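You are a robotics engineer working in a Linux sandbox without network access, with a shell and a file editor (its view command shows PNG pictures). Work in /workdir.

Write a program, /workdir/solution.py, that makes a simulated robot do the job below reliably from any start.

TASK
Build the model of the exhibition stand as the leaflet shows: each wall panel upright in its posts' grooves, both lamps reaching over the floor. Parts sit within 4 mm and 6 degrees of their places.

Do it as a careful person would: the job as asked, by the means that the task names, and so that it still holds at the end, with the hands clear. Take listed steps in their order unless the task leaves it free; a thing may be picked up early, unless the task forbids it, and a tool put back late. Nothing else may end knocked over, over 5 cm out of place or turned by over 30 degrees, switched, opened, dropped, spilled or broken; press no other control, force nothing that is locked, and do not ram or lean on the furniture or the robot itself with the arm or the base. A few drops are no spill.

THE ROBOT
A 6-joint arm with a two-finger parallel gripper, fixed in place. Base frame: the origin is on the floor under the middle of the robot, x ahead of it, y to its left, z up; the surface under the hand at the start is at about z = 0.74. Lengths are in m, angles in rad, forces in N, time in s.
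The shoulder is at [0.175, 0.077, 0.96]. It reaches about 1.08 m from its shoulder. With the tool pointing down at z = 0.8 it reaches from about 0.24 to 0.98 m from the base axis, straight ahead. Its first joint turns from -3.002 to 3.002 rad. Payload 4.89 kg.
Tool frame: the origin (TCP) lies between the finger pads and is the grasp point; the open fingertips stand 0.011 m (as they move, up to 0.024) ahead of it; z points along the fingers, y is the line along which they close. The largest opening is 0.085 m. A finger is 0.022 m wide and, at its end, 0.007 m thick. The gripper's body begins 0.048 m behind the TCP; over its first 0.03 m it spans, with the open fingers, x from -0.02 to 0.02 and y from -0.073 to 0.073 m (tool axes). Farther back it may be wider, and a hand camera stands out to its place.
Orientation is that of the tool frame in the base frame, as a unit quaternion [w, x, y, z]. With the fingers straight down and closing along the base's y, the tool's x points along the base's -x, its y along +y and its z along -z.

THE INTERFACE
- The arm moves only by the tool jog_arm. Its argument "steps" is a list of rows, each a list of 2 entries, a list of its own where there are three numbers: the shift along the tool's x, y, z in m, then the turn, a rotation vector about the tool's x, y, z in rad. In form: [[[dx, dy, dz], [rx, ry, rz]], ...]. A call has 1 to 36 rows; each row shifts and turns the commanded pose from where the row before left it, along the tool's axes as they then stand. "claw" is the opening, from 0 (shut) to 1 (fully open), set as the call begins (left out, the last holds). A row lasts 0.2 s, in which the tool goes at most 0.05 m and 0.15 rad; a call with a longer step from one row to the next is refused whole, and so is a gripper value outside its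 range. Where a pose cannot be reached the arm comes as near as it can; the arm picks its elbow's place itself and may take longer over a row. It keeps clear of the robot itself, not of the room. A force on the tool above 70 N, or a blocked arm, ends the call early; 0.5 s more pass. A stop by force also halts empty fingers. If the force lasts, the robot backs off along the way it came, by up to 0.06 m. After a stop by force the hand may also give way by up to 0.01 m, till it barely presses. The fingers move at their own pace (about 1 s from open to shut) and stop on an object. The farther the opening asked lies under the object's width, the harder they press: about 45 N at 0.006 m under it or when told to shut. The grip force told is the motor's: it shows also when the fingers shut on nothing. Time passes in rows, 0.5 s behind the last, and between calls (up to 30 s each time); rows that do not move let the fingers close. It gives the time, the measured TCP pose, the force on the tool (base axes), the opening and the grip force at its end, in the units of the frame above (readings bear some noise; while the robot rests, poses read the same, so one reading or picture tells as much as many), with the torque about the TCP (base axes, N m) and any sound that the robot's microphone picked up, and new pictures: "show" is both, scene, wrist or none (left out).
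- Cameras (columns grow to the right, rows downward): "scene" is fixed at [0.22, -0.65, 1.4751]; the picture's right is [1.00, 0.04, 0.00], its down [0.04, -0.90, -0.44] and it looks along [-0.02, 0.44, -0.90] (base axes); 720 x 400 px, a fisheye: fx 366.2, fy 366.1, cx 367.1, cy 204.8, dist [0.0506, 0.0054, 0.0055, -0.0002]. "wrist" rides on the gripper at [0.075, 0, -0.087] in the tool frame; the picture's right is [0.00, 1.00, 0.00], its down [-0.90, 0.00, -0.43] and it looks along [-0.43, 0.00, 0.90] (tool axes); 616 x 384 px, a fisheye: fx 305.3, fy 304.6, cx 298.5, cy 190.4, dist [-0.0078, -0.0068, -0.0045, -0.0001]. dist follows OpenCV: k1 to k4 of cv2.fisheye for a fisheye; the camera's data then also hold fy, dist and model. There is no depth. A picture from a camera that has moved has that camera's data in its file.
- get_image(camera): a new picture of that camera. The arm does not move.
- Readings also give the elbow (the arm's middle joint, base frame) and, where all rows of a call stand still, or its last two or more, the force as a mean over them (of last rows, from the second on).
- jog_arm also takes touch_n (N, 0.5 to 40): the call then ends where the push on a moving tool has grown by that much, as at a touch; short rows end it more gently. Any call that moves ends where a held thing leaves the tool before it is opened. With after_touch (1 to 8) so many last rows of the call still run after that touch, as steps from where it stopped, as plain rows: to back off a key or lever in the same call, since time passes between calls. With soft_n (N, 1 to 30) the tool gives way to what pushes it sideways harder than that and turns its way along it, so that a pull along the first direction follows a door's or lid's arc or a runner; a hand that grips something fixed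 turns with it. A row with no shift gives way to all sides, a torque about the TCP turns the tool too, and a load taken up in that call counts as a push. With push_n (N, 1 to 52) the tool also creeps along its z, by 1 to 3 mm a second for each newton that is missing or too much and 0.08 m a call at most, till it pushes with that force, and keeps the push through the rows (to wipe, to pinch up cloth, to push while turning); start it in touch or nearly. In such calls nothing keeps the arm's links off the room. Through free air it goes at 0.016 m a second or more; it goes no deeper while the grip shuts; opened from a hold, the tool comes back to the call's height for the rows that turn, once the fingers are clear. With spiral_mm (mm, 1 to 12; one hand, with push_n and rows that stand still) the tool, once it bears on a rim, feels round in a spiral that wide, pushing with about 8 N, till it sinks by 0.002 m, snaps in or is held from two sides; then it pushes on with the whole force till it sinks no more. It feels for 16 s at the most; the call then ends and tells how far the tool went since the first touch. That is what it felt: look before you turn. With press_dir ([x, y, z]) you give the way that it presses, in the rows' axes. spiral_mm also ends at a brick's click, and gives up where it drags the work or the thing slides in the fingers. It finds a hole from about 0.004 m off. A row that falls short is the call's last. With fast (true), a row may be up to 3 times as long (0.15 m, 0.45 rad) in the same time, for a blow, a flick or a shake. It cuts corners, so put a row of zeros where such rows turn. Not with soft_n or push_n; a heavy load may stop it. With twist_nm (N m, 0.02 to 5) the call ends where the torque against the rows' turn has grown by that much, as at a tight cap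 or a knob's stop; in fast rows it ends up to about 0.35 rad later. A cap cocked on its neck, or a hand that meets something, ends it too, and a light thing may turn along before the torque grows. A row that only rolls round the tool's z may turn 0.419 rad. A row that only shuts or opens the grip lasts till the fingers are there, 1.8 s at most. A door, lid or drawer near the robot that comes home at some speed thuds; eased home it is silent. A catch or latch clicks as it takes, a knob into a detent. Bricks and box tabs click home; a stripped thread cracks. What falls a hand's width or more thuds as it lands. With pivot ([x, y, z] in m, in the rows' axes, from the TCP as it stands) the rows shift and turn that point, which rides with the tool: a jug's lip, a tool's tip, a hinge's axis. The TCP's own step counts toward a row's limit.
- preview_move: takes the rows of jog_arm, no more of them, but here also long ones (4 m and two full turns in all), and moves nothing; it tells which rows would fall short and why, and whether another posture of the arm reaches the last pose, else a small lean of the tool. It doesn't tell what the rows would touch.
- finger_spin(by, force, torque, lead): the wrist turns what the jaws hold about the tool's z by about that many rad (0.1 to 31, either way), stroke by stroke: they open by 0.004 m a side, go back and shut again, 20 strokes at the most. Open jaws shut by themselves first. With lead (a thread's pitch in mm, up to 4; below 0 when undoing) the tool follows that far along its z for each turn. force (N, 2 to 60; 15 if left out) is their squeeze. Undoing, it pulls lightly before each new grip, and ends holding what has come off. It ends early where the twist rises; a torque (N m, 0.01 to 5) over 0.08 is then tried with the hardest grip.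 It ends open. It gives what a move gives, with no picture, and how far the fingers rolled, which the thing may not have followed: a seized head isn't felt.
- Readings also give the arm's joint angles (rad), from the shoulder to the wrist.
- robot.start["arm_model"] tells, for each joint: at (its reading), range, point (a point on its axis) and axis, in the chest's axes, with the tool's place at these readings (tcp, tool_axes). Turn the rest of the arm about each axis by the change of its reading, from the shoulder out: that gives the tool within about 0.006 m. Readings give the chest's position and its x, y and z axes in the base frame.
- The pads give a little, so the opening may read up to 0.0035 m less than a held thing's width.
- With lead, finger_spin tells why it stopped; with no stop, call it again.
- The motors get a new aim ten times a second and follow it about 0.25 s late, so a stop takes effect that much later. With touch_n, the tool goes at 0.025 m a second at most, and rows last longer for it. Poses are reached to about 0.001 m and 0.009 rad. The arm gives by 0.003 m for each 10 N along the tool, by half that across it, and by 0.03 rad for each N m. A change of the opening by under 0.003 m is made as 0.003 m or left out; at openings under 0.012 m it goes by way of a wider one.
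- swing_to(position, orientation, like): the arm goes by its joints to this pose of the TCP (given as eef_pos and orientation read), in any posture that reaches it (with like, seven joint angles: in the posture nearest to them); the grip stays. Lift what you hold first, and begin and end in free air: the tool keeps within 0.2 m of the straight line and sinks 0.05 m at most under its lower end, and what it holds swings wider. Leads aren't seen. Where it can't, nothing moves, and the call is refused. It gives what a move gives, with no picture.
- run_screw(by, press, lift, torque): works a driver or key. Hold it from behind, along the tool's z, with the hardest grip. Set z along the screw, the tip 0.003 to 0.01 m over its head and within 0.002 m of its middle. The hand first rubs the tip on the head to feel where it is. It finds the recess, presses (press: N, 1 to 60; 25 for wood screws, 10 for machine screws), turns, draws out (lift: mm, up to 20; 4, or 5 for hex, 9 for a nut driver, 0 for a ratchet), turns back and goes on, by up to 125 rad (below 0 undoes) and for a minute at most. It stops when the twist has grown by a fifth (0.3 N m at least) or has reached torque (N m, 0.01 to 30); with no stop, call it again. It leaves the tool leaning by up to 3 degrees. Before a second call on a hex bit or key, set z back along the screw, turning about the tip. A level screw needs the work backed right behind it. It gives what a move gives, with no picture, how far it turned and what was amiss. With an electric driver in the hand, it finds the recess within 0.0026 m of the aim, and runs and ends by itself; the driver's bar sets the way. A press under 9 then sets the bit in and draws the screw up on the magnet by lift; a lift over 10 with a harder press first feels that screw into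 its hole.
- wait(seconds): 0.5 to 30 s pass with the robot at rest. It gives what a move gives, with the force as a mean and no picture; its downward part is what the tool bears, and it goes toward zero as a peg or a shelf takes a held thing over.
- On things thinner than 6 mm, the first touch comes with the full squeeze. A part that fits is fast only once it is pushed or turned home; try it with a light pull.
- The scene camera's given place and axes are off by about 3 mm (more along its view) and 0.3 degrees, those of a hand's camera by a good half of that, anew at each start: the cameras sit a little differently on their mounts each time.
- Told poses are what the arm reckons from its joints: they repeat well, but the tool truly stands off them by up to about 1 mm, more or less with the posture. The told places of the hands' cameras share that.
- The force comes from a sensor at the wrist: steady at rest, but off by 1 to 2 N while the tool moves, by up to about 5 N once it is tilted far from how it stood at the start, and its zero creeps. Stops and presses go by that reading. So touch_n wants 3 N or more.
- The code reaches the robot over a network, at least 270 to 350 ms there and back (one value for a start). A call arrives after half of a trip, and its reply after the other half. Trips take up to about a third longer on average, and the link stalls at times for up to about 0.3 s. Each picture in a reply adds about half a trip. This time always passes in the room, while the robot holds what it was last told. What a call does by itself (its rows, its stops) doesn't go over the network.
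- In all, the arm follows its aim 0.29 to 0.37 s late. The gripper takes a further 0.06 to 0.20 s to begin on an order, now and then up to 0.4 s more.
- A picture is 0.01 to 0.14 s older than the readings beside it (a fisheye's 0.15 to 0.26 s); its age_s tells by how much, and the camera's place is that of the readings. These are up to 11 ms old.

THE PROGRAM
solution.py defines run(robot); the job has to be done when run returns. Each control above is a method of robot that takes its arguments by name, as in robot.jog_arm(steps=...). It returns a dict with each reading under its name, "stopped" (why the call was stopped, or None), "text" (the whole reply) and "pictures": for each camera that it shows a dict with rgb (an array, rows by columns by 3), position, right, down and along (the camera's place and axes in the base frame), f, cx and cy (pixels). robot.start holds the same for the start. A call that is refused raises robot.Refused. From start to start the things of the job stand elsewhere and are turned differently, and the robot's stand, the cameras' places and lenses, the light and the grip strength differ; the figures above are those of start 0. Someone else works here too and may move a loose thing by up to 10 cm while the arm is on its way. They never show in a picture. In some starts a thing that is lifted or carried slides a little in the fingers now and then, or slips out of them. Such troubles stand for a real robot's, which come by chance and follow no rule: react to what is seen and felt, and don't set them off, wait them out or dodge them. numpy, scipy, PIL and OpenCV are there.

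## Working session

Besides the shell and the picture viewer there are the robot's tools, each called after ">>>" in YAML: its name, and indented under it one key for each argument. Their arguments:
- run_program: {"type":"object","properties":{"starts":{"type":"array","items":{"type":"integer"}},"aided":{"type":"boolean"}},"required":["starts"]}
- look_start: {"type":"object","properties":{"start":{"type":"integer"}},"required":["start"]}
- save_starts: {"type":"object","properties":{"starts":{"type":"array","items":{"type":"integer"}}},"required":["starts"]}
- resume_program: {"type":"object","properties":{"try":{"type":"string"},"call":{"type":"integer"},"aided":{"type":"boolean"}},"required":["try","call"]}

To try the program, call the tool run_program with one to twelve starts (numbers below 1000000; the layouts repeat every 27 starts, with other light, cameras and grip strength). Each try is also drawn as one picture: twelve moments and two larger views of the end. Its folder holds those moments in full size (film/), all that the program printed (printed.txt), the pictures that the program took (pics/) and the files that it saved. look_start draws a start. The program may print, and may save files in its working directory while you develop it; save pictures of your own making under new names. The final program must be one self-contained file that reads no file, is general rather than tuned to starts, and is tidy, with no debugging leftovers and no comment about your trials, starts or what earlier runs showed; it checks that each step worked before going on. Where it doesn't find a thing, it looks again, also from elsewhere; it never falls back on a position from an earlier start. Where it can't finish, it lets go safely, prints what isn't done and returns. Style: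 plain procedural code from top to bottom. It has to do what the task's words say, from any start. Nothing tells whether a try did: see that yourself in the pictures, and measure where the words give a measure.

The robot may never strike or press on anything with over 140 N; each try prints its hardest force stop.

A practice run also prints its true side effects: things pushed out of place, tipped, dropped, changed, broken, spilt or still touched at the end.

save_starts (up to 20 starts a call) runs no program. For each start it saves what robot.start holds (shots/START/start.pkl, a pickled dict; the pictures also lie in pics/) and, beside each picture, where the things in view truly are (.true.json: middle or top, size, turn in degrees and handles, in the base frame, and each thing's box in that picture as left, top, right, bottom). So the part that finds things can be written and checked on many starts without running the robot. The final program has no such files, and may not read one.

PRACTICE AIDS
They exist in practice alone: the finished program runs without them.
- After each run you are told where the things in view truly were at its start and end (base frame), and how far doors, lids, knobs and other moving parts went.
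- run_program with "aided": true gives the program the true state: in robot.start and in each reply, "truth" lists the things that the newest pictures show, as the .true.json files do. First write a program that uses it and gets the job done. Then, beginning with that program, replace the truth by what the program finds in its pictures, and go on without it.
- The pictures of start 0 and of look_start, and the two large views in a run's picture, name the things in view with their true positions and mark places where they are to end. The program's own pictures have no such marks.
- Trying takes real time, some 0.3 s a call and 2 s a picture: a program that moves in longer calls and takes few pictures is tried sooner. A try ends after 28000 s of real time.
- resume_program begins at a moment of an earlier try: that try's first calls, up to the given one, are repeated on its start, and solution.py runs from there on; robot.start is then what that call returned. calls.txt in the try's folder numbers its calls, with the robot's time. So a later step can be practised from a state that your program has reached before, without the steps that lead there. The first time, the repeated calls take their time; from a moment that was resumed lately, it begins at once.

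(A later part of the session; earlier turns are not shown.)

```bash
cd /workdir/dev && cat src/72_fallen.py src/85_handle.py
```

```text
# ---------------------------------------------------------------- finding a part that has fallen

ASLANT = (8, 8, 8, 8, 8, 8)


def strange_edges(job, view, without):
    """For twelve directions: how far each pixel lies from an edge of that direction which no known thing explains."""
    channel = np.hypot(*slopes(view)).argmax(2)[..., None]
    across, down = (np.take_along_axis(image, channel, 2)[..., 0] for image in slopes(view))
    edges = cv2.Canny(np.int16(16 * across), np.int16(16 * down), 64, 128, L2gradient=True)
    for thing in (thing for thing in job.things if thing not in without):
        seen = visible_edges(view, SHAPES[thing.kind], thing.pose, scenery(job, thing, *without))
        for ends in project(view, carry(thing.pose, seen[:, :1] + seen[:, 1:2] * [[-8 * MM], [8 * MM]])):
            cv2.line(edges, *np.int32(ends.round()).tolist(), 0, 3)
    direction = np.arctan2(across, -down) * 12 / np.pi
    return np.array([cv2.distanceTransform(np.uint8((edges == 0) | (abs((direction - k + 6) % 12 - 6) > 1)), cv2.DIST_L2, 3)
                     for k in range(12)])


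def edge_merits(view, depth, nearness, points):
    """For many sets of points along edges, each point with a second one just ahead: how near to like edges they lie."""
    pixels, ahead = project(view, points)
    across, down = np.moveaxis(ahead - pixels, -1, 0)
    direction = np.int32(np.arctan2(down, across) * 12 / np.pi + 12.5) % 12
    shown = sample(depth, pixels / 2, cv2.INTER_NEAREST) > np.linalg.norm(points[0] - view["eye"][:3, 3], axis=-1) - 4 * MM
    columns, rows = np.moveaxis(np.int32(pixels + 0.5) * shown[..., None], -1, 0)
    return (nearness[direction, rows, columns] * shown).mean(1)


def tumbled_poses(job, views, form, centre, radius, without):
    """Poses at any slant that lay a shape on strange edges, but not on the leaflet's print.  They are bred from
    random ones, in which the lowest corner lies between the bench and the height of the floor."""
    def merits_of(places, axes):
        lowest = job.level + np.abs(axes[:, 2]) @ (form["high"] - form["low"]) / 2
        places[:, 2] = np.clip(places[:, 2], lowest, lowest + 0.032)
        points = places[:, None] + probes[:, None] @ axes.transpose(0, 2, 1)
        return sum(edge_merits(*sight, points) for sight in zip(views, depths, nearnesses))

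    leaflet = [(SHAPES[thing.kind]["solids"], thing.pose) for thing in spare(job, "leaflet")]
    depths = [depth_map(view, scenery(job, *without)) for view in views]
    depths = [depth * ((depth < depth_map(view, leaflet)) | (depth > 8)) for view, depth in zip(views, depths)]
    distances = [strange_edges(job, view, without) for view in views]
    edges = job.chance.permutation(form["edges"])[:40]
    probes = np.array([edges[:, 0], edges[:, 0] + 0.1 * MM * edges[:, 1]]) - middle_of(form)
    spots = job.bench.spots[np.linalg.norm((job.bench.spots - centre)[:, :2], axis=1) < radius]
    places = job.chance.choice(spots, int(3e5 * radius) // 5000 * 5000) if len(spots) else np.tile(centre, (5000, 1))
    places = places + job.chance.uniform(-0.006, 0.006, places.shape) + np.outer(job.chance.uniform(0, 0.12, len(places)), Z)
    axes = Rotation.from_quat(job.chance.normal(size=(len(places), 4))).as_matrix()
    for count, size in zip(np.geomspace(2000, 50, 20).astype(int), np.geomspace(1, 0.12, 20)):
        nearnesses = [near - 0.7 * near.mean(0) for near in (np.exp(-far / (14 * float(size))) for far in distances)]
        merits = np.concatenate([merits_of(places[k:k + 5000], axes[k:k + 5000]) for k in range(0, len(places), 5000)])
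        places, axes, merits = (values[np.argsort(-merits)[:count]] for values in (places, axes, merits))
        for _ in range(6000 // count):
            shifted = places + job.chance.normal(0, 0.012 * size, places.shape)
            turned = Rotation.from_rotvec(job.chance.normal(0, 0.2 * size, places.shape)).as_matrix() @ axes
            new = merits_of(shifted, turned)
            better = new > merits
            places[better], axes[better], merits[better] = shifted[better], turned[better], new[better]
    return [pose(*pair) @ pose(-middle_of(form)) for pair in zip(places, axes)]


def rate_fallen(views, form, T, others):
    """Like judge, but colours are less sure in a part that has fallen, and one that hardly shows counts for little."""
    T, agreement, count = fit(views, form, T, ASLANT, others, pose(carry(T, middle_of(form))), (6, 4, 2.5, 1.5))
    shown = min(count / (0.5 * len(form["edges"])), 1)
    return 0 if overlaps(form, T, others) else agreement * (shown ** 2 * colour_match(views, form, T, others)) ** 0.25, T


# ---------------------------------------------------------------- taking a part

def claw_for(opening):
    return float(np.clip(opening / FULL_OPENING, 0, 1))


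def feel(job, goal, force, step, **options):
    """Goes straight to the goal and stops at a touch.  Tells whether it arrived."""
    return jog(job, line(job.aim, goal, step), touch_n=force, **options)


def approach(job, part, grasp):
    """Brings the open fingers before the part and makes sure that it is still there.
    One picture tells little of a post's distance, so that is left as its rack gives it."""
    for least in (SURE, 0.35):
        view = snap(job, way_to(job, backed_off(part.pose @ grasp.taking), grasp.opening), claw=claw_for(grasp.opening))
        agreement, T = confirm(job, part, [view])
        if part.kind == "post" and rack_round(job, part.pose):
            T = moved(part.pose, job.tool[:3, 1] * ((T - part.pose)[:3, 3] @ job.tool[:3, 1]))
        if agreement > least:
            part.pose = T
            return
        was, middle = part.pose, middle_of(SHAPES[part.kind])
        find_again(job, part)
        if np.abs(carry(was, middle) - carry(part.pose, middle)).max() > 3 * MM:
            break
        part.pose = was
    raise Trouble(f"the {part.kind} was not where it had been")


def take(job, plan):
    """Grasps the plan's part and lifts it out."""
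    part, grasp = plan.part, plan.grasp
    approach(job, part, grasp)
    target = part.pose @ grasp.taking
    job.bad_grasps.append(target)
    if joints_for(job.arm, target)[1][0] <= 0:
        raise Trouble(f"the {part.kind} stands farther off than it seemed")
    glide(job, line(job.aim, backed_off(target, BACK_OFF - 0.005)))
    part.doubtful = True
    if not feel(job, target, 5, 4 * MM):
        glide(job, line(job.aim, backed_off(target), 0.01))
        raise Trouble(f"the fingers met something on their way to the {part.kind}")
    settle_aim(job)
    jog(job, [job.aim], claw=0)
    play = min(6 * MM if part.kind == "counter" else 2.5 * MM, grasp.width / 2)
    if not grasp.width - play < job.width < grasp.span + play:
        jog(job, [job.aim], claw=claw_for(grasp.opening))
        glide(job, line(job.aim, backed_off(target), 0.01))
        raise Trouble(f"the fingers did not get the {part.kind}")
    offset = inverse(target) @ job.tool
    job.held, job.grasp, part.doubtful = part, grasp, False
    tool = grasp.taking if job.width > (grasp.width + grasp.span) / 2 else grasp.tool
    job.hold = job.first_hold = inverse(tool @ pose(offset[:3, 3] * (1, 0, 1)) @ turn(turn_vector(offset) * Y))
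    glide(job, line(job.aim, moved(job.aim, way_out(job, part)), 0.008))


# ---------------------------------------------------------------- measuring a held part and its seat

def likely_slides(view, form, T, pinch, others, swing, farthest):
    """Poses that a held shape may have come to by sliding, mostly downwards, and turning between the pads.
    Each has its merit: how many of the shape's edges it lays on edges of the picture."""
    points, leverage, _, _ = edge_offsets(view, visible_edges(view, form, T, others), T, 1)
    telling = 1 - (unit(leverage) @ pinch[:3, 1]) ** 2
    chosen = np.argsort(-telling * np.random.default_rng(0).uniform(0.5, 1, len(points)))[:60]
    across = unit(project(view, points[chosen] + 1e-5 * unit(leverage[chosen])) - project(view, points[chosen]))
    down, angles = unit(-pinch[2, :3] * (1, 0, 1)), np.arange(-12, 12.1, 0.4)
    turned = np.array([carry(turn(Y * angle * DEG) @ inverse(pinch), points[chosen]) for angle in angles])
    found = []
    for band in np.arange(-4.8, farthest, 2.4):
        drop, side = np.transpose(list(itertools.product(band + np.array([-0.8, 0, 0.8]), np.arange(-4.8, 4.9, 0.8))))
        shifts = (np.outer(drop, down) + np.outer(side, np.cross(Y, down))) * MM
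        pixels = project(view, carry(pinch, turned[:, None] + shifts[:, None]))
        slope = sum(sample(image, pixels) * across[:, k, None] for k, image in enumerate(slopes(view)))
        merit = np.minimum(np.linalg.norm(slope, axis=-1) / 10, 1) @ unit(telling[chosen] + 0.1) ** 2
        merit -= 0.01 / swing * abs(angles[:, None]) + 0.04 * abs(side) + np.interp(drop, (-6, 0, 4, 40), (0.2, 0, 0.085, 0.14))
        j, k = np.unravel_index(merit.argmax(), merit.shape)
        found.append((merit[j, k], twisted(pinch, np.r_[shifts[k], Y * angles[j] * DEG]) @ T))
    return sorted(found, key=lambda pair: -pair[0])[:6]


def measure_hold(job, view, former, farthest):
    """Measures how the held part sits between the fingers, if it may have slid so many mm from a former hold.
    Long parts swing there more readily than others; one that is held by a thin rim may also tip across the jaws."""
    form, pinch = SHAPES[job.held.kind], job.tool @ pose(Z * (fingertip_ahead(job.width) - 0.008))
    others, swing = scenery(job, job.held), 0.7 if PARTS[job.held.kind].end else 0.25
    T = fit([view], form, job.tool @ former, (0.3, 0.6, 0.3, 0.2, 0.1, 0.2), others, pinch)[0]
    fits = [(merit, *fit([view], form, slid, (1, 0.3, 1, 0.1, swing, 0.1), others, pinch, (2.5, 1.5, 1.5)))
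            for merit, slid in likely_slides(view, form, T, pinch, others, swing, farthest)]
    _, T, agreement, _ = max(fits, key=lambda found: found[0] + found[2] / 2)
    tipped, better, _ = fit([view], form, T, (1, 0.5, 1, 3, 3, 0.1), others, pinch, (8, 6, 4, 2.5, 1.5))
    job.hold = inverse(job.tool) @ (tipped if better > agreement + 0.15 else T)
    return agreement


def lengthwise_slide(job, view):
    """How far the held beam has slid along its length, or 0 if its measured hold explains the picture as well.
    Where neither of its ends shows, this is the middle of the stretch that is possible."""
    def merit(hold):
        _, agreement, count = fit([view], SHAPES["beam"], job.tool @ hold, (2, 0.6, 1, 0.2, 0.5, 0.2),
                                  scenery(job, job.held), job.tool, (6, 3, 1.5))
        return agreement * count

    slides = np.arange(-0.1, 0.101, 0.004)
    merits = np.array([merit(job.first_hold @ pose(X * slide)) for slide in slides])
    return 0 if merit(job.hold) >= 0.85 * merits.max() else slides[merits >= 0.9 * merits.max()].mean()


def measure_floor(job, view, place):
    """Sets the floor's pose right for the neighbourhood of a seat; False if the picture does not bear it out."""
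    set_floor(job, job.floor.pose)
    fits = [fit([view], SHAPES["floor"], job.floor.pose, (2, 2, 1, 0.1, 0.1, 0.5), scenery(job, job.floor),
                pose((job.floor.pose @ place)[:3, 3]), reaches) for reaches in ((2.5, 1.5, 1.5), (8, 4, 2.5, 1.5))]
    floor, agreement, _ = max(fits, key=lambda found: found[1])
    if agreement > 0.5:
        job.floor.pose = floor
        settle_parts(job)
    return agreement > 0.5


def measure_seat(job, view, kind, place):
    """Where a seat lies in this picture, going by the tops of the posts that are to bear the part."""
    goal, top = job.floor.pose @ place, SHAPES["post"]["high"] * Z
    shifts = []
    for post in job.things:
        if post.kind == "post" and post.seat is not None and place[2, 3] > (FLOOR_TOP - 1) * MM:
            along, across, _ = np.abs((inverse(place) @ post.seat)[:3, 3])
            if along < SHAPES[kind]["high"][0] + 8 * MM and across < 8 * MM:
                T = fit([view], SHAPES["post"], post.pose, (0.6, 0.6, 0.3, 0.2, 0.2, 1), scenery(job, post),
                        post.pose @ pose(top), (2.5, 1.5))[0]
                shifts.append(carry(T, top) - carry(post.pose, top))
    return moved(goal, np.mean(shifts or [Z], axis=0) * (1, 1, 0))


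def measure_slot(job, view, goal):
    """Where the rack's slot lies in this picture, if the goal is in one."""
    rack = rack_round(job, goal)
    if not rack:
        return goal
    within = inverse(rack.pose) @ goal
    x, y = min(SLOTS[rack.kind], key=lambda at: np.linalg.norm(within[:2, 3] / MM - at))
    T = fit([view], SHAPES[rack.kind], rack.pose, (2, 2, 0.5, 0.1, 0.1, 0.5), scenery(job, rack), pose(goal[:3, 3]))[0]
    return T @ seat(x, y, 4, 90 * round(yaw_of(within) / DEG / 90))


# ---------------------------------------------------------------- putting a part in

def steer(job, wanted):
    """Brings the held part's underside to the wanted pose.  The arm moves by whole millimetres and
    half degrees, so a slight lean has to make up the fractions."""
    leans = list(itertools.product((0, -1, 1), (0, -1, 1), [0])) if PARTS[job.held.kind].end == 0 else [(0, 0, 0)]
    glide(job, line(job.aim, wanted @ inverse(job.hold), 0.008))
    expected = job.tool
    for _ in range(3):
        part = job.tool @ job.hold
        twist = turn_vector(wanted @ inverse(part)) / (0.5 * DEG)
        options = []
        for lean in leans:
            step = turned_about(job.tool[:3, 3], (twist.round() + lean) * 0.5 * DEG)
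            miss = (wanted - step @ part)[:3, 3] / MM
            options.append((np.linalg.norm((miss - miss.round())[:2]) + 0.06 * np.abs(lean).sum(),
                            moved(step, miss.round() * MM)))
        left, step = min(options, key=lambda pair: pair[0])
        if np.linalg.norm((wanted - part)[:2, 3]) / MM < max(left + 0.15, 0.3) and abs(twist[2]) < 0.7:
            break
        aim = step @ between(expected, job.tool, 0.5) @ inverse(expected) @ job.aim
        expected = step @ job.tool
        jog(job, [aim])


def height_over(job, goal):
    """How far the held part's underside lies over the goal, at its lowest and at its highest."""
    corners = SHAPES[job.held.kind]["corners"]
    wanted = carry(goal, corners)[:, 2]
    heights = (carry(job.tool @ job.hold, corners)[:, 2] - wanted)[wanted < wanted.min() + 2 * MM]
    return heights.min(), heights.max()


def lowest_seat(kind):
    """How far under its goal a part may still be seated.  One that sits on posts can also pass beside them."""
    return -6 * MM if kind in ("lamp", "beam") else -20 * MM


def poke(job, goal, depth):
    """Lowers the held part straight down; True if it comes to sit at the goal.  A panel that catches on
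    a post turns between the fingers before that can be felt, so its entry is checked in a picture."""
    def lower_to(height, force, step):
        return feel(job, moved(job.aim, Z * (height - height_over(job, goal)[1])), force, step)

    if depth > 0.015 and not lower_to(depth - 4 * MM, 4, MM):
        return False
    if job.held.kind in PANELS:
        measure_hold(job, snap(job), job.hold, 3)
        if height_over(job, goal)[1] > depth - 2 * MM:
            return False
    if depth > 0.015:
        lower_to(4 * MM, 7, 3 * MM)
    if lower_to(lowest_seat(job.held.kind), 5 if depth < 0.008 else 8, MM):
        return False
    if job.held.kind == "post" and 2.5 * MM < height_over(job, goal)[1] < depth - 4 * MM:
        lower_to(-6 * MM, 18, MM)
    return np.mean(height_over(job, goal)) < np.clip(depth / 4, 2.5 * MM, 5 * MM)


def comes_free(job, rise, unloaded):
    """Draws the held part up bit by bit; False as soon as it sticks."""
    for T in line(job.aim, moved(job.aim, Z * rise), 2 * MM):
        jog(job, [T])
        if job.reply["contact_force"][2] < unloaded - 4.5:
            return False
    return True


def try_to_seat(job, goal, depth, attempt):
    """One try at the goal, aimed a little differently each time.  After a miss the part is lifted clear again,
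    unless it has wedged in its seat: then it is pushed on, and slides home once it is let go."""
    dither = np.r_[job.chance.normal(0, min(0.12 * attempt, 0.7) * MM, 2), 0]
    if not feel(job, moved(goal, Z * (depth + HOVER)) @ inverse(job.hold), 5, 4 * MM):
        glide(job, [moved(job.aim, Z * HOVER)])
        return False
    steer(job, moved(goal, Z * (depth + 3 * MM) + dither))
    start, unloaded = job.aim[2, 3], job.reply["contact_force"][2]
    if poke(job, goal, depth):
        return True
    entered = lowest_seat(job.held.kind) + 2 * MM < height_over(job, goal)[1] < depth - 4 * MM
    if entered and not (depth > 0.015 and comes_free(job, start - job.aim[2, 3], unloaded)):
        feel(job, moved(job.aim, -Z * (height_over(job, goal)[1] + 6 * MM)), 25, MM)
        return True
    rise = max(start - job.aim[2, 3], depth - height_over(job, goal)[0]) + HOVER + 0.02 * PARTS[job.held.kind].end
    glide(job, line(job.aim, moved(job.aim, Z * rise), 0.008))
    return False


def sighting_pose(job, goal, depth):
    """A tool pose just over the goal, and if there is room, so far aside that the part leaves it in view."""
    over = moved(goal, Z * depth) @ inverse(job.hold)
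    boxes, obstacles = laden_boxes(job.width, job.held.kind, job.hold), obstacles_but(job, job.held)
    aside = job.chance.choice((-1, 1)) * job.chance.uniform(0.015, 0.02) * (depth > 0.008)
    for side, height in ((aside, 0.02), (-aside, 0.02), (aside, HOVER), (-aside, HOVER), (0, 0.02), (0, HOVER)):
        T = moved(over, Z * height + side * over[:3, 1])
        if room(job, [T, moved(over, Z * height)], boxes, obstacles).min() > 4 * MM:
            break
    return T


def hover(job, goal, depth):
    """Brings the held part close over the goal, measures its hold there and gives the picture.
    A part that has slid hangs lower, so the last of the way is felt."""
    sight = sighting_pose(job, goal, depth)
    if apart(job.aim, sight)[0] > 0.05:
        above = lifts(job, sight, laden_boxes(job.width, job.held.kind, job.hold), obstacles_but(job, job.held))
        glide(job, way_to(job, above[min(1, len(above) - 1)]))
    view = snap(job, [] if feel(job, sight, 5, 4 * MM) else [moved(job.aim, Z * 0.012)])
    measure_hold(job, view, job.first_hold, 45)
    slide = lengthwise_slide(job, view) if job.held.kind == "beam" else 0
    if abs(slide) > 3 * MM:
        job.hold = job.first_hold = job.first_hold @ pose(X * slide)
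        raise Trouble("the beam has slid along between the fingers")
    return view


def put_in(job, place):
    """Carries the held part to its seat and works it in."""
    kind, depth = job.held.kind, PARTS[job.held.kind].depth
    for attempt in range(14):
        view = hover(job, job.floor.pose @ place, depth)
        if not measure_floor(job, view, place):
            find_again(job, job.floor)
        elif try_to_seat(job, measure_seat(job, view, kind, place), depth, attempt):
            return
    raise Trouble(f"the {kind} does not go in")


def let_go(job):
    """Opens the fingers a little and draws them off the part; gives a picture of it."""
    job.held.doubtful, job.held = True, None
    jog(job, [job.aim], claw=claw_for(job.grasp.opening))
    return snap(job, line(job.aim, backed_off(job.aim), 0.01))


def set_down(job, goal):
    """Stands the held part on the bench, or back in its rack, and lets go."""
    part, depth = job.held, depth_in_rack(job, goal)
    for attempt in range(20 if depth else 2):
        if try_to_seat(job, measure_slot(job, hover(job, goal, depth), goal), depth, attempt):
            break
    else:
        feel(job, moved(job.aim, -Z * 0.05), 4, 2 * MM)
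    part.pose, part.seat = goal, None
    agreement, T = confirm(job, part, [let_go(job)])
    if agreement > SURE:
        part.pose, part.doubtful = T, False


def build_in(job, plan, place):
    """Takes a part, puts it on its seat and checks it.  It stays doubtful unless the picture shows it there;
    the beam always does, for the picture shows only one of its ends."""
    part = plan.part
    take(job, plan)
    put_in(job, place @ plan.spin)
    job.bad_grasps.pop()
    part.seat = place @ plan.spin
    settle_parts(job)
    view = let_go(job)
    measure_floor(job, view, part.seat)
    agreement, T = confirm(job, part, [view])
    part.doubtful = agreement < SURE or not sits_at(part, T) or part.kind == "beam"


def free_hand(job):
    """After a failed step: a part that is still held goes back to where it came from.
    One that has slipped out is looked for first under the hand: where it came from, on a seat or on the bench."""
    part, here = job.held, job.tool @ job.hold
    if has_hold(job):
        set_down(job, part.pose)
        return
    if np.linalg.norm((here - part.pose)[:2, 3]) > 5 * MM:
        part.pose = flat_pose(*here[:2, 3], job.level, yaw_of(here))
    for kind, place in open_tasks(job):
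        if kind == part.kind and np.linalg.norm((job.floor.pose @ place - here)[:2, 3]) < 5 * MM:
            part.seat = place
    settle_parts(job)
    part.doubtful, job.held = True, None
```

```bash
cd /workdir/dev && cat wd.py; cat src/70_routes.py
```

```text
from dbg import *
import dbg,time
dbg.robot_allows=lambda *a:True
def world(s):
    th,arm,level,gain=pickle.load(open(f'/workdir/dev/cache/world_{s}.pkl','rb'))
    job=SimpleNamespace(arm=arm,level=level,held=None,things=[Thing(k,T) for k,T in th],gain=gain,chance=np.random.default_rng(0),bad_grasps=[],floor_drawn=False,bench=pickle.load(open(f'/workdir/dev/cache/bench_{s}.pkl','rb')))
    job.floor=job.things[0]
    b=bearing_of(job,job.floor.pose[:3,3])[1]
    job.aim=job.tool=upright_tool(polar(job,0.5,b,1.15),b); job.width=.085
    return job
import os
LAY=[s for s in range(27) if os.path.exists(f'/workdir/dev/cache/world_{s}.pkl')]
def tilt_of(g): return round(float(np.arcsin(np.clip(g.tool[2,0],-1,1))/DEG))

LOG=[]
def _take(job,plan): job.hold=inverse(plan.grasp.tool); job.held=plan.part; job.plan=plan; job.bad_grasps.append(np.eye(4))
def _set_down(job,goal):
    LOG.append(f'ASIDE:{job.held.kind[:4]}{job.plan.cost:.1f}'); job.held.pose=goal; job.held=None
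def _build_in(job,plan,place):
    if plan.cost>3: LOG.append(f'{plan.part.kind[:3]}{plan.cost:.1f}/{tilt_of(plan.grasp)}')
    plan.part.seat=place@plan.spin; settle_parts(job)
def _draw(job,shift):
    c,g=min(hook_grips(job,shift),key=lambda p:p[0]); left=[t.kind for t in in_floors_way(job,shift)]
    LOG.append(f'DRAW{np.linalg.norm(shift)*1e3:.0f}({c:.1f}){left or ""}'); set_floor(job,moved(job.floor.pose,shift)); job.floor_drawn=True
    if hasattr(job,'hook'): job.hook(job)
dbg.take,dbg.set_down,dbg.build_in,dbg.draw_floor=_take,_set_down,_build_in,_draw
def dry(job):
    LOG.clear(); t=time.time()
    for k in range(35):
        if not open_tasks(job): break
        try: do_next(job)
        except Trouble as e: LOG.append('TROUBLE '+str(e)); break
    return ' '.join(LOG)+f' left {len(open_tasks(job))} {time.time()-t:.0f}s'


# ---------------------------------------------------------------- ways through the room

def room(job, poses, boxes, obstacles):
    """The clearance at each of the tool's poses; below 0 also where it is out of reach."""
    joints, reach = joints_for(job.arm, poses)
    return np.where(reach > 0, clearance(job.arm, joints, boxes, obstacles), -1.0)


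def joint_span(first, second):
    """About how far the hand goes between two sets of joint angles."""
    return np.linalg.norm((second - first) * (0.8, 0.8, 0.5, 0.35, 0.35, 0.15), axis=-1)


def lifts(job, T, boxes, obstacles):
    """T and poses straight above it to which the way is free."""
    column = [moved(T, Z * height) for height in np.arange(0, 0.255, 0.01)]
    joints, reach = joints_for(job.arm, column)
    free = clearance(job.arm, joints, boxes, obstacles)
    top = np.logical_and.accumulate(((free >= min(free[0] - MM, 4 * MM)) & (reach > 0))[1:]).sum()
    return [column[k] for k in (0, 4, 8, 13, 19) if k < top] + [column[top]]


def clear_test(job, ends, boxes, obstacles, margin):
    """A test for joint moves: they keep the margin, or gain it on leaving an end that has less."""
    at_ends = clearance(job.arm, ends, boxes, obstacles)

    def is_clear(first, second):
        joints = np.linspace(first, second, int(joint_span(first, second) / 0.01) + 2)
        wanted = np.min([free - MM + 0.08 * joint_span(end, joints) for end, free in zip(ends, at_ends)], axis=0)
        return (clearance(job.arm, joints, boxes, obstacles) >= np.clip(wanted, 2.5 * MM, margin)).all()

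    return is_clear


def detour(job, ends, is_clear):
    """Grows trees of clear joint moves from both ends till they meet; gives the corners between, or None."""
    chance = np.random.default_rng(0)
    trees = [[[ends[0]]], [[ends[1]]]]
    for k in range(300):
        grown, other = trees[k % 2], trees[1 - k % 2]
        wish = ends[0] + np.clip(chance.uniform(-0.5, 1.5), 0, 1) * (ends[1] - ends[0])
        wish = wish + chance.normal((0, -0.25, 0.15, 0, 0, 0), (0.15, 0.2, 0.3, 0.35, 0.2, 0.4))
        path = min(grown, key=lambda path: joint_span(path[-1], wish))
        new = path[-1] + (wish - path[-1]) * min(chance.uniform(0.04, 0.3) / joint_span(path[-1], wish), 1)
        joints, reach = joints_for(job.arm, arm_frames(job.arm, new)[3])
        if reach[0] > 0 and np.allclose(joints[0], new, atol=0.01) and is_clear(path[-1], new):
            grown.append(path + [new])
            meeting = min(other, key=lambda path: joint_span(path[-1], new))
            if is_clear(new, meeting[-1]):
                corners = (path + [new] + meeting[::-1])[::1 - 2 * (k % 2)]
                for j in range(len(corners) - 2, 0, -1):
                    if is_clear(corners[j - 1], corners[j + 1]):
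                        del corners[j]
                return list(arm_frames(job.arm, corners)[3][1:-1])
    return None


def route(job, A, B, boxes, obstacles):
    """The corners of a clear way: straight up from A, by the joints, and straight down to B.  Or None."""
    def cost(pair):
        lowest = [min((T @ frame)[2, 3] - np.abs((T @ frame)[2, :3]) @ half for frame, half in boxes) for T in pair]
        too_low = np.maximum(job.level + 0.205 - np.array(lowest), 0).sum()
        return pair[0][2, 3] + pair[1][2, 3] + too_low * min(30 * apart(A, B)[0], 4)

    if joints_for(job.arm, B)[1][0] <= 0:
        return None
    ups, downs = lifts(job, A, boxes, obstacles), lifts(job, B, boxes, obstacles)
    for up, down in sorted(itertools.product(ups, downs), key=cost):
        ends = joints_for(job.arm, [up, down])[0]
        if clear_test(job, ends, boxes, obstacles, 20 * MM)(*ends):
            return [A, up, down, B]
    ends = joints_for(job.arm, [ups[-1], downs[-1]])[0]
    for margin in (20 * MM, 8 * MM):
        corners = detour(job, ends, clear_test(job, ends, boxes, obstacles, margin))
        if corners is not None:
            return [A, ups[-1], *corners, downs[-1], B]
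    return None


def way_to(job, goal, opening=None):
    """The rows of a clear way from here to the goal, with a rest at each corner.  An empty hand may back out first."""
    if job.held:
        boxes = laden_boxes(job.width, job.held.kind, job.hold)
    else:
        boxes = hand_boxes(job.width) + hand_boxes(opening or job.width)[3:]
    rows, corners = [], route(job, job.aim, goal, boxes, obstacles_but(job, job.held))
    if corners is None and not job.held:
        rows, corners = [backed_off(job.aim, 0.045)] * 3, route(job, backed_off(job.aim, 0.045), goal, boxes, obstacles_but(job))
    if corners is None:
        raise Trouble("there is no clear way")
    for k, (A, B) in enumerate(zip(corners, corners[1:])):
        if max(apart(A, B)) > 1e-6:
            upright = k in (0, len(corners) - 2)
            rows += (line(A, B, 0.03) if upright else arc(job.arm, A, B, 0.04 if len(corners) == 4 else 0.025))
            rows += [B] * 2
    return rows[:-2]


def robot_allows(job, poses):
    """Whether the robot's own body leaves room for the arm on the way through these poses."""
    stations = [job.aim] + poses
    steps = [inverse(A) @ B for A, B in zip(stations, stations[1:])]
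    rows = [[step[:3, 3].tolist(), turn_vector(step).tolist()] for step in steps]
    try:
        return "robot's body" not in job.robot.preview_move(steps=rows)["text"]
    except job.robot.Refused:
        return True
```

```bash
cd /workdir/dev && cat src/50_arm.py src/65_world.py
```

```text
# ---------------------------------------------------------------- the arm's geometry

FULL_OPENING = 0.085


def arm_sizes(start):
    model = start["arm_model"]
    points = np.array(model["point"])[[0, 1, 3, 4, 5, 6]]
    across = np.array(model["axis"][1])
    flat = points - np.outer((points - points[0]) @ across, across)
    return {"foot": points[0] + np.round(start["chest position"], 3),
            "upper": np.linalg.norm(flat[2] - flat[1]), "fore": np.linalg.norm(flat[3] - flat[2]),
            "side": (points[4] - points[0]) @ across, "wrist": np.linalg.norm(flat[5] - flat[4] + (
                np.array(model["tool_axes"][2]) * ((flat[4] - flat[5]) @ model["tool_axes"][2]))),
            "hand": (np.array(model["tcp"]) - points[4]) @ model["tool_axes"][2],
            "range": np.array(model["range"])[[0, 1, 3, 4, 5, 6]]}


def turns(axis, angles):
    return Rotation.from_rotvec(np.outer(angles, axis)).as_matrix()


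def joints_for(arm, tools):
    """Joint angles (elbow up) for tool poses, and how much reach is left; below 0 there is none."""
    tools = np.reshape(tools, (-1, 4, 4))
    wrist = tools[:, :3, 3] - arm["hand"] * tools[:, :3, 2] - arm["foot"]
    radius = np.maximum(np.hypot(wrist[:, 0], wrist[:, 1]), arm["side"] + MM)
    swing = np.arctan2(wrist[:, 1], wrist[:, 0]) - np.arcsin(arm["side"] / radius)
    axes = turns(Z, -swing) @ tools[:, :3, :3]
    lean = np.arcsin(np.clip(-axes[:, 1, 2], -1, 1))
    pitch = np.arctan2(-axes[:, 0, 2], -axes[:, 2, 2])
    rest = turns(X, lean) @ turns(Y, -pitch) @ axes
    roll = np.arctan2(rest[:, 1, 0], -rest[:, 0, 0])
    out = np.sqrt(radius ** 2 - arm["side"] ** 2) - arm["wrist"] * np.cos(pitch)
    up = wrist[:, 2] + arm["wrist"] * np.sin(pitch)
    span, upper, fore = np.hypot(out, up), arm["upper"], arm["fore"]
    elbow = np.arccos(np.clip((span ** 2 - upper ** 2 - fore ** 2) / (2 * upper * fore), -1, 1))
    shoulder = np.arctan2(out, up) - np.arctan2(fore * np.sin(elbow), upper + fore * np.cos(elbow))
    joints = np.c_[swing, shoulder, elbow, shoulder + elbow - pitch, lean + np.pi / 2, roll]
    inside = ((joints > arm["range"][:, 0] + 0.04) & (joints < arm["range"][:, 1] - 0.04)).all(1)
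    usable = inside & (np.abs(lean) < 68 * DEG) & (elbow < 2.6)
    return joints, np.where(usable, upper + fore - span - 3 * MM, -1.0)


def arm_frames(arm, joints):
    """Poses of the upper arm, the forearm, the wrist and the tool at these joint angles."""
    joints = np.reshape(joints, (-1, 6))
    frames = np.tile(np.eye(4), (4, len(joints), 1, 1))
    plane = turns(Z, joints[:, 0])
    pitches = np.cumsum(joints[:, 1:4] * (1, 1, -1), axis=1)
    for k in range(3):
        frames[k, :, :3, :3] = plane @ turns(Y, pitches[:, k])
    frames[3, :, :3, :3] = (frames[2, :, :3, :3] @ turns(X, np.pi / 2 - joints[:, 4])
                            @ np.diag([-1.0, 1.0, -1.0]) @ turns(Z, joints[:, 5]))
    frames[0, :, :3, 3] = arm["foot"]
    frames[1, :, :3, 3] = frames[0, :, :3, 3] + arm["upper"] * frames[0, :, :3, 2]
    frames[2, :, :3, 3] = frames[1, :, :3, 3] + arm["fore"] * frames[1, :, :3, 2]
    frames[3, :, :3, 3] = (frames[2, :, :3, 3] + frames[2, :, :3, :3] @ (arm["wrist"], arm["side"], 0)
                           + arm["hand"] * frames[3, :, :3, 2])
    return frames


def bounds(low, high, T=np.eye(4)):
    """A box as its middle's pose and its half sizes."""
    low, high = np.asarray(low, float), np.asarray(high, float)
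    return T @ pose((low + high) / 2), (high - low) / 2


def fingertip_ahead(opening):
    """The fingers swing forward as they shut."""
    link = 0.05715
    return 0.011 + 0.93 * (np.sqrt(link ** 2 - (opening / 2 - 0.0049) ** 2) - 0.043)


def finger_limits(opening):
    """Boxes round the pads, the fingers and their links, in the tool frame."""
    half, tip = opening / 2, fingertip_ahead(opening)
    limits = []
    for side in (-1, 1):
        for x, inner, outer, back, front in ((0.011, 0, 0.008, 0.040, 0), (0.0115, 0.002, 0.016, 0.050, 0.013),
                                             (0.0195, 0.003, 0.034, 0.075, 0.036)):
            ys = sorted((side * (half + inner), side * (half + outer)))
            limits.append(((-x, ys[0], tip - back), (x, ys[1], tip - front)))
    return limits


@functools.lru_cache(maxsize=None)
def finger_solids(opening):
    """What of the hand hides things from its camera."""
    limits = finger_limits(opening) + [((-0.02, -0.075, -0.1), (0.02, 0.075, -0.056))]
    return [box(*np.transpose([low, high]) / MM + (-0.5, 0.5)) for low, high in limits]


def body_boxes(opening):
    """The gripper's body, the camera, the housing opposite to it and the knuckles, in the tool frame."""
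    return [bounds((-0.040, -0.045, -0.300), (0.040, 0.045, -0.075)),
            bounds((0.035, -0.023, -0.130), (0.100, 0.023, -0.078)),
            bounds((-0.058, -0.022, -0.120), (-0.035, 0.022, -0.081)),
            bounds((-0.020, -0.066 - opening / 10, -0.100), (0.020, 0.066 + opening / 10, -0.048))]


def hand_boxes(opening):
    return body_boxes(opening) + [bounds(low, high) for low, high in finger_limits(opening)]


LINK_BOXES = [(0, bounds((-0.055, 0.075, -0.06), (0.055, 0.20, 0.485))),
              (1, bounds((-0.045, -0.04, -0.06), (0.045, 0.055, 0.392))),
              (2, bounds((-0.04, -0.06, -0.04), (0.04, 0.175, 0.04))),
              (2, bounds((-0.06, 0.094, -0.04), (0.14, 0.174, 0.04)))]


def gaps(frames, halves, obstacles):
    """For each of many boxes, a lower bound of its distance from the obstacles, up to 0.05 m."""
    nearest = np.full(len(frames), 0.05)
    others = np.array([T for T, _ in obstacles])
    other_halves = np.array([half for _, half in obstacles])
    local = np.einsum("mji,nmj->nmi", others[:, :3, :3], frames[:, None, :3, 3] - others[None, :, :3, 3])
    rough = np.linalg.norm(np.maximum(np.abs(local) - other_halves, 0), axis=2)
    n, m = np.nonzero(rough - np.linalg.norm(halves, axis=1)[:, None] < 0.05)
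    A, B = frames[n, :3, :3].transpose(0, 2, 1), others[m, :3, :3].transpose(0, 2, 1)
    crossed = np.cross(A[:, :, None], B[:, None, :]).reshape(-1, 9, 3)
    lengths = np.linalg.norm(crossed, axis=2, keepdims=True)
    axes = np.concatenate([A, B, np.where(lengths > 1e-3, crossed / (lengths + 1e-12), A[:, :1])], axis=1)
    spread = (np.abs(axes @ A.transpose(0, 2, 1)) @ halves[n, :, None]
              + np.abs(axes @ B.transpose(0, 2, 1)) @ other_halves[m, :, None])
    offset = np.abs(axes @ (frames[n, :3, 3] - others[m, :3, 3])[:, :, None])
    np.minimum.at(nearest, n, (offset - spread).max(axis=(1, 2)))
    return nearest


def clearance(arm, joints, tool_boxes, obstacles):
    """The room left between the obstacles and the arm with its tool's boxes, at each set of joint angles."""
    frames = arm_frames(arm, joints)
    boxes = LINK_BOXES + [(3, b) for b in tool_boxes]
    placed = np.concatenate([frames[link] @ T for link, (T, _) in boxes])
    halves = np.repeat([half for _, (_, half) in boxes], frames.shape[1], axis=0)
    return gaps(placed, halves, obstacles).reshape(len(boxes), -1).min(0)


def upright_tool(place, heading, tilt=0.0):
    """Fingers down, with the camera looking along the heading; a tilt turns the fingers that way too."""
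    return flat_pose(*place, heading) @ turn(Y * (np.pi - tilt))


# ---------------------------------------------------------------- what stands where

@dataclass(eq=False)
class Thing:
    kind: str
    pose: np.ndarray
    seat: np.ndarray = None
    doubtful: bool = False
    home: np.ndarray = None


def outline_boxes(kind, T):
    """Boxes round a thing of this kind and pose."""
    form = SHAPES[kind]
    if kind == "leaflet":
        _, depth, height = np.ptp(form["solids"][0]["corners"], axis=0)
        slanted = T @ turn(X * np.arctan2(height, depth))
        return [bounds((-0.215, 0, -0.05), (0.215, np.hypot(depth, height) + 0.01, 0.006), slanted)]
    if kind in ("lamp", "beam"):
        return [bounds(body["corners"].min(0), body["corners"].max(0), T) for body in form["solids"]]
    return [bounds(form["low"], form["high"], T)]


def scenery(job, *without):
    """The things that can hide something from the camera."""
    return [(SHAPES[thing.kind]["solids"], job.tool @ job.hold if thing is job.held else thing.pose)
            for thing in job.things if thing not in without]


def obstacles_but(job, *without):
    bench = bounds((-3, -3, job.level - 0.5), (3, 3, job.level))
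    return [bench] + [b for thing in job.things if thing not in without for b in outline_boxes(thing.kind, thing.pose)]


def laden_boxes(opening, kind=None, hold=None):
    return hand_boxes(opening) + (outline_boxes(kind, hold) if kind else [])


def settle_parts(job):
    """What is built on the floor goes with it."""
    for thing in job.things:
        if thing.seat is not None:
            thing.pose = job.floor.pose @ thing.seat


def set_floor(job, T):
    job.floor.pose = flat_pose(T[0, 3], T[1, 3], job.level, yaw_of(T))
    settle_parts(job)


def spare(job, kind):
    return [thing for thing in job.things if thing.kind == kind and thing.seat is None]


def open_tasks(job):
    """The empty seats in the leaflet's order.  Within one of its steps the far ones come first."""
    def nearness(task):
        return -bearing_of(job, (job.floor.pose @ task[1])[:3, 3])[0] if job.floor else 0

    taken = [thing.seat[:3, 3] for thing in job.things if thing.seat is not None]
    return [(kind, place) for step in STEPS for kind, place in sorted(step, key=nearness)
            if not any(np.allclose(place[:3, 3], spot) for spot in taken)]
```

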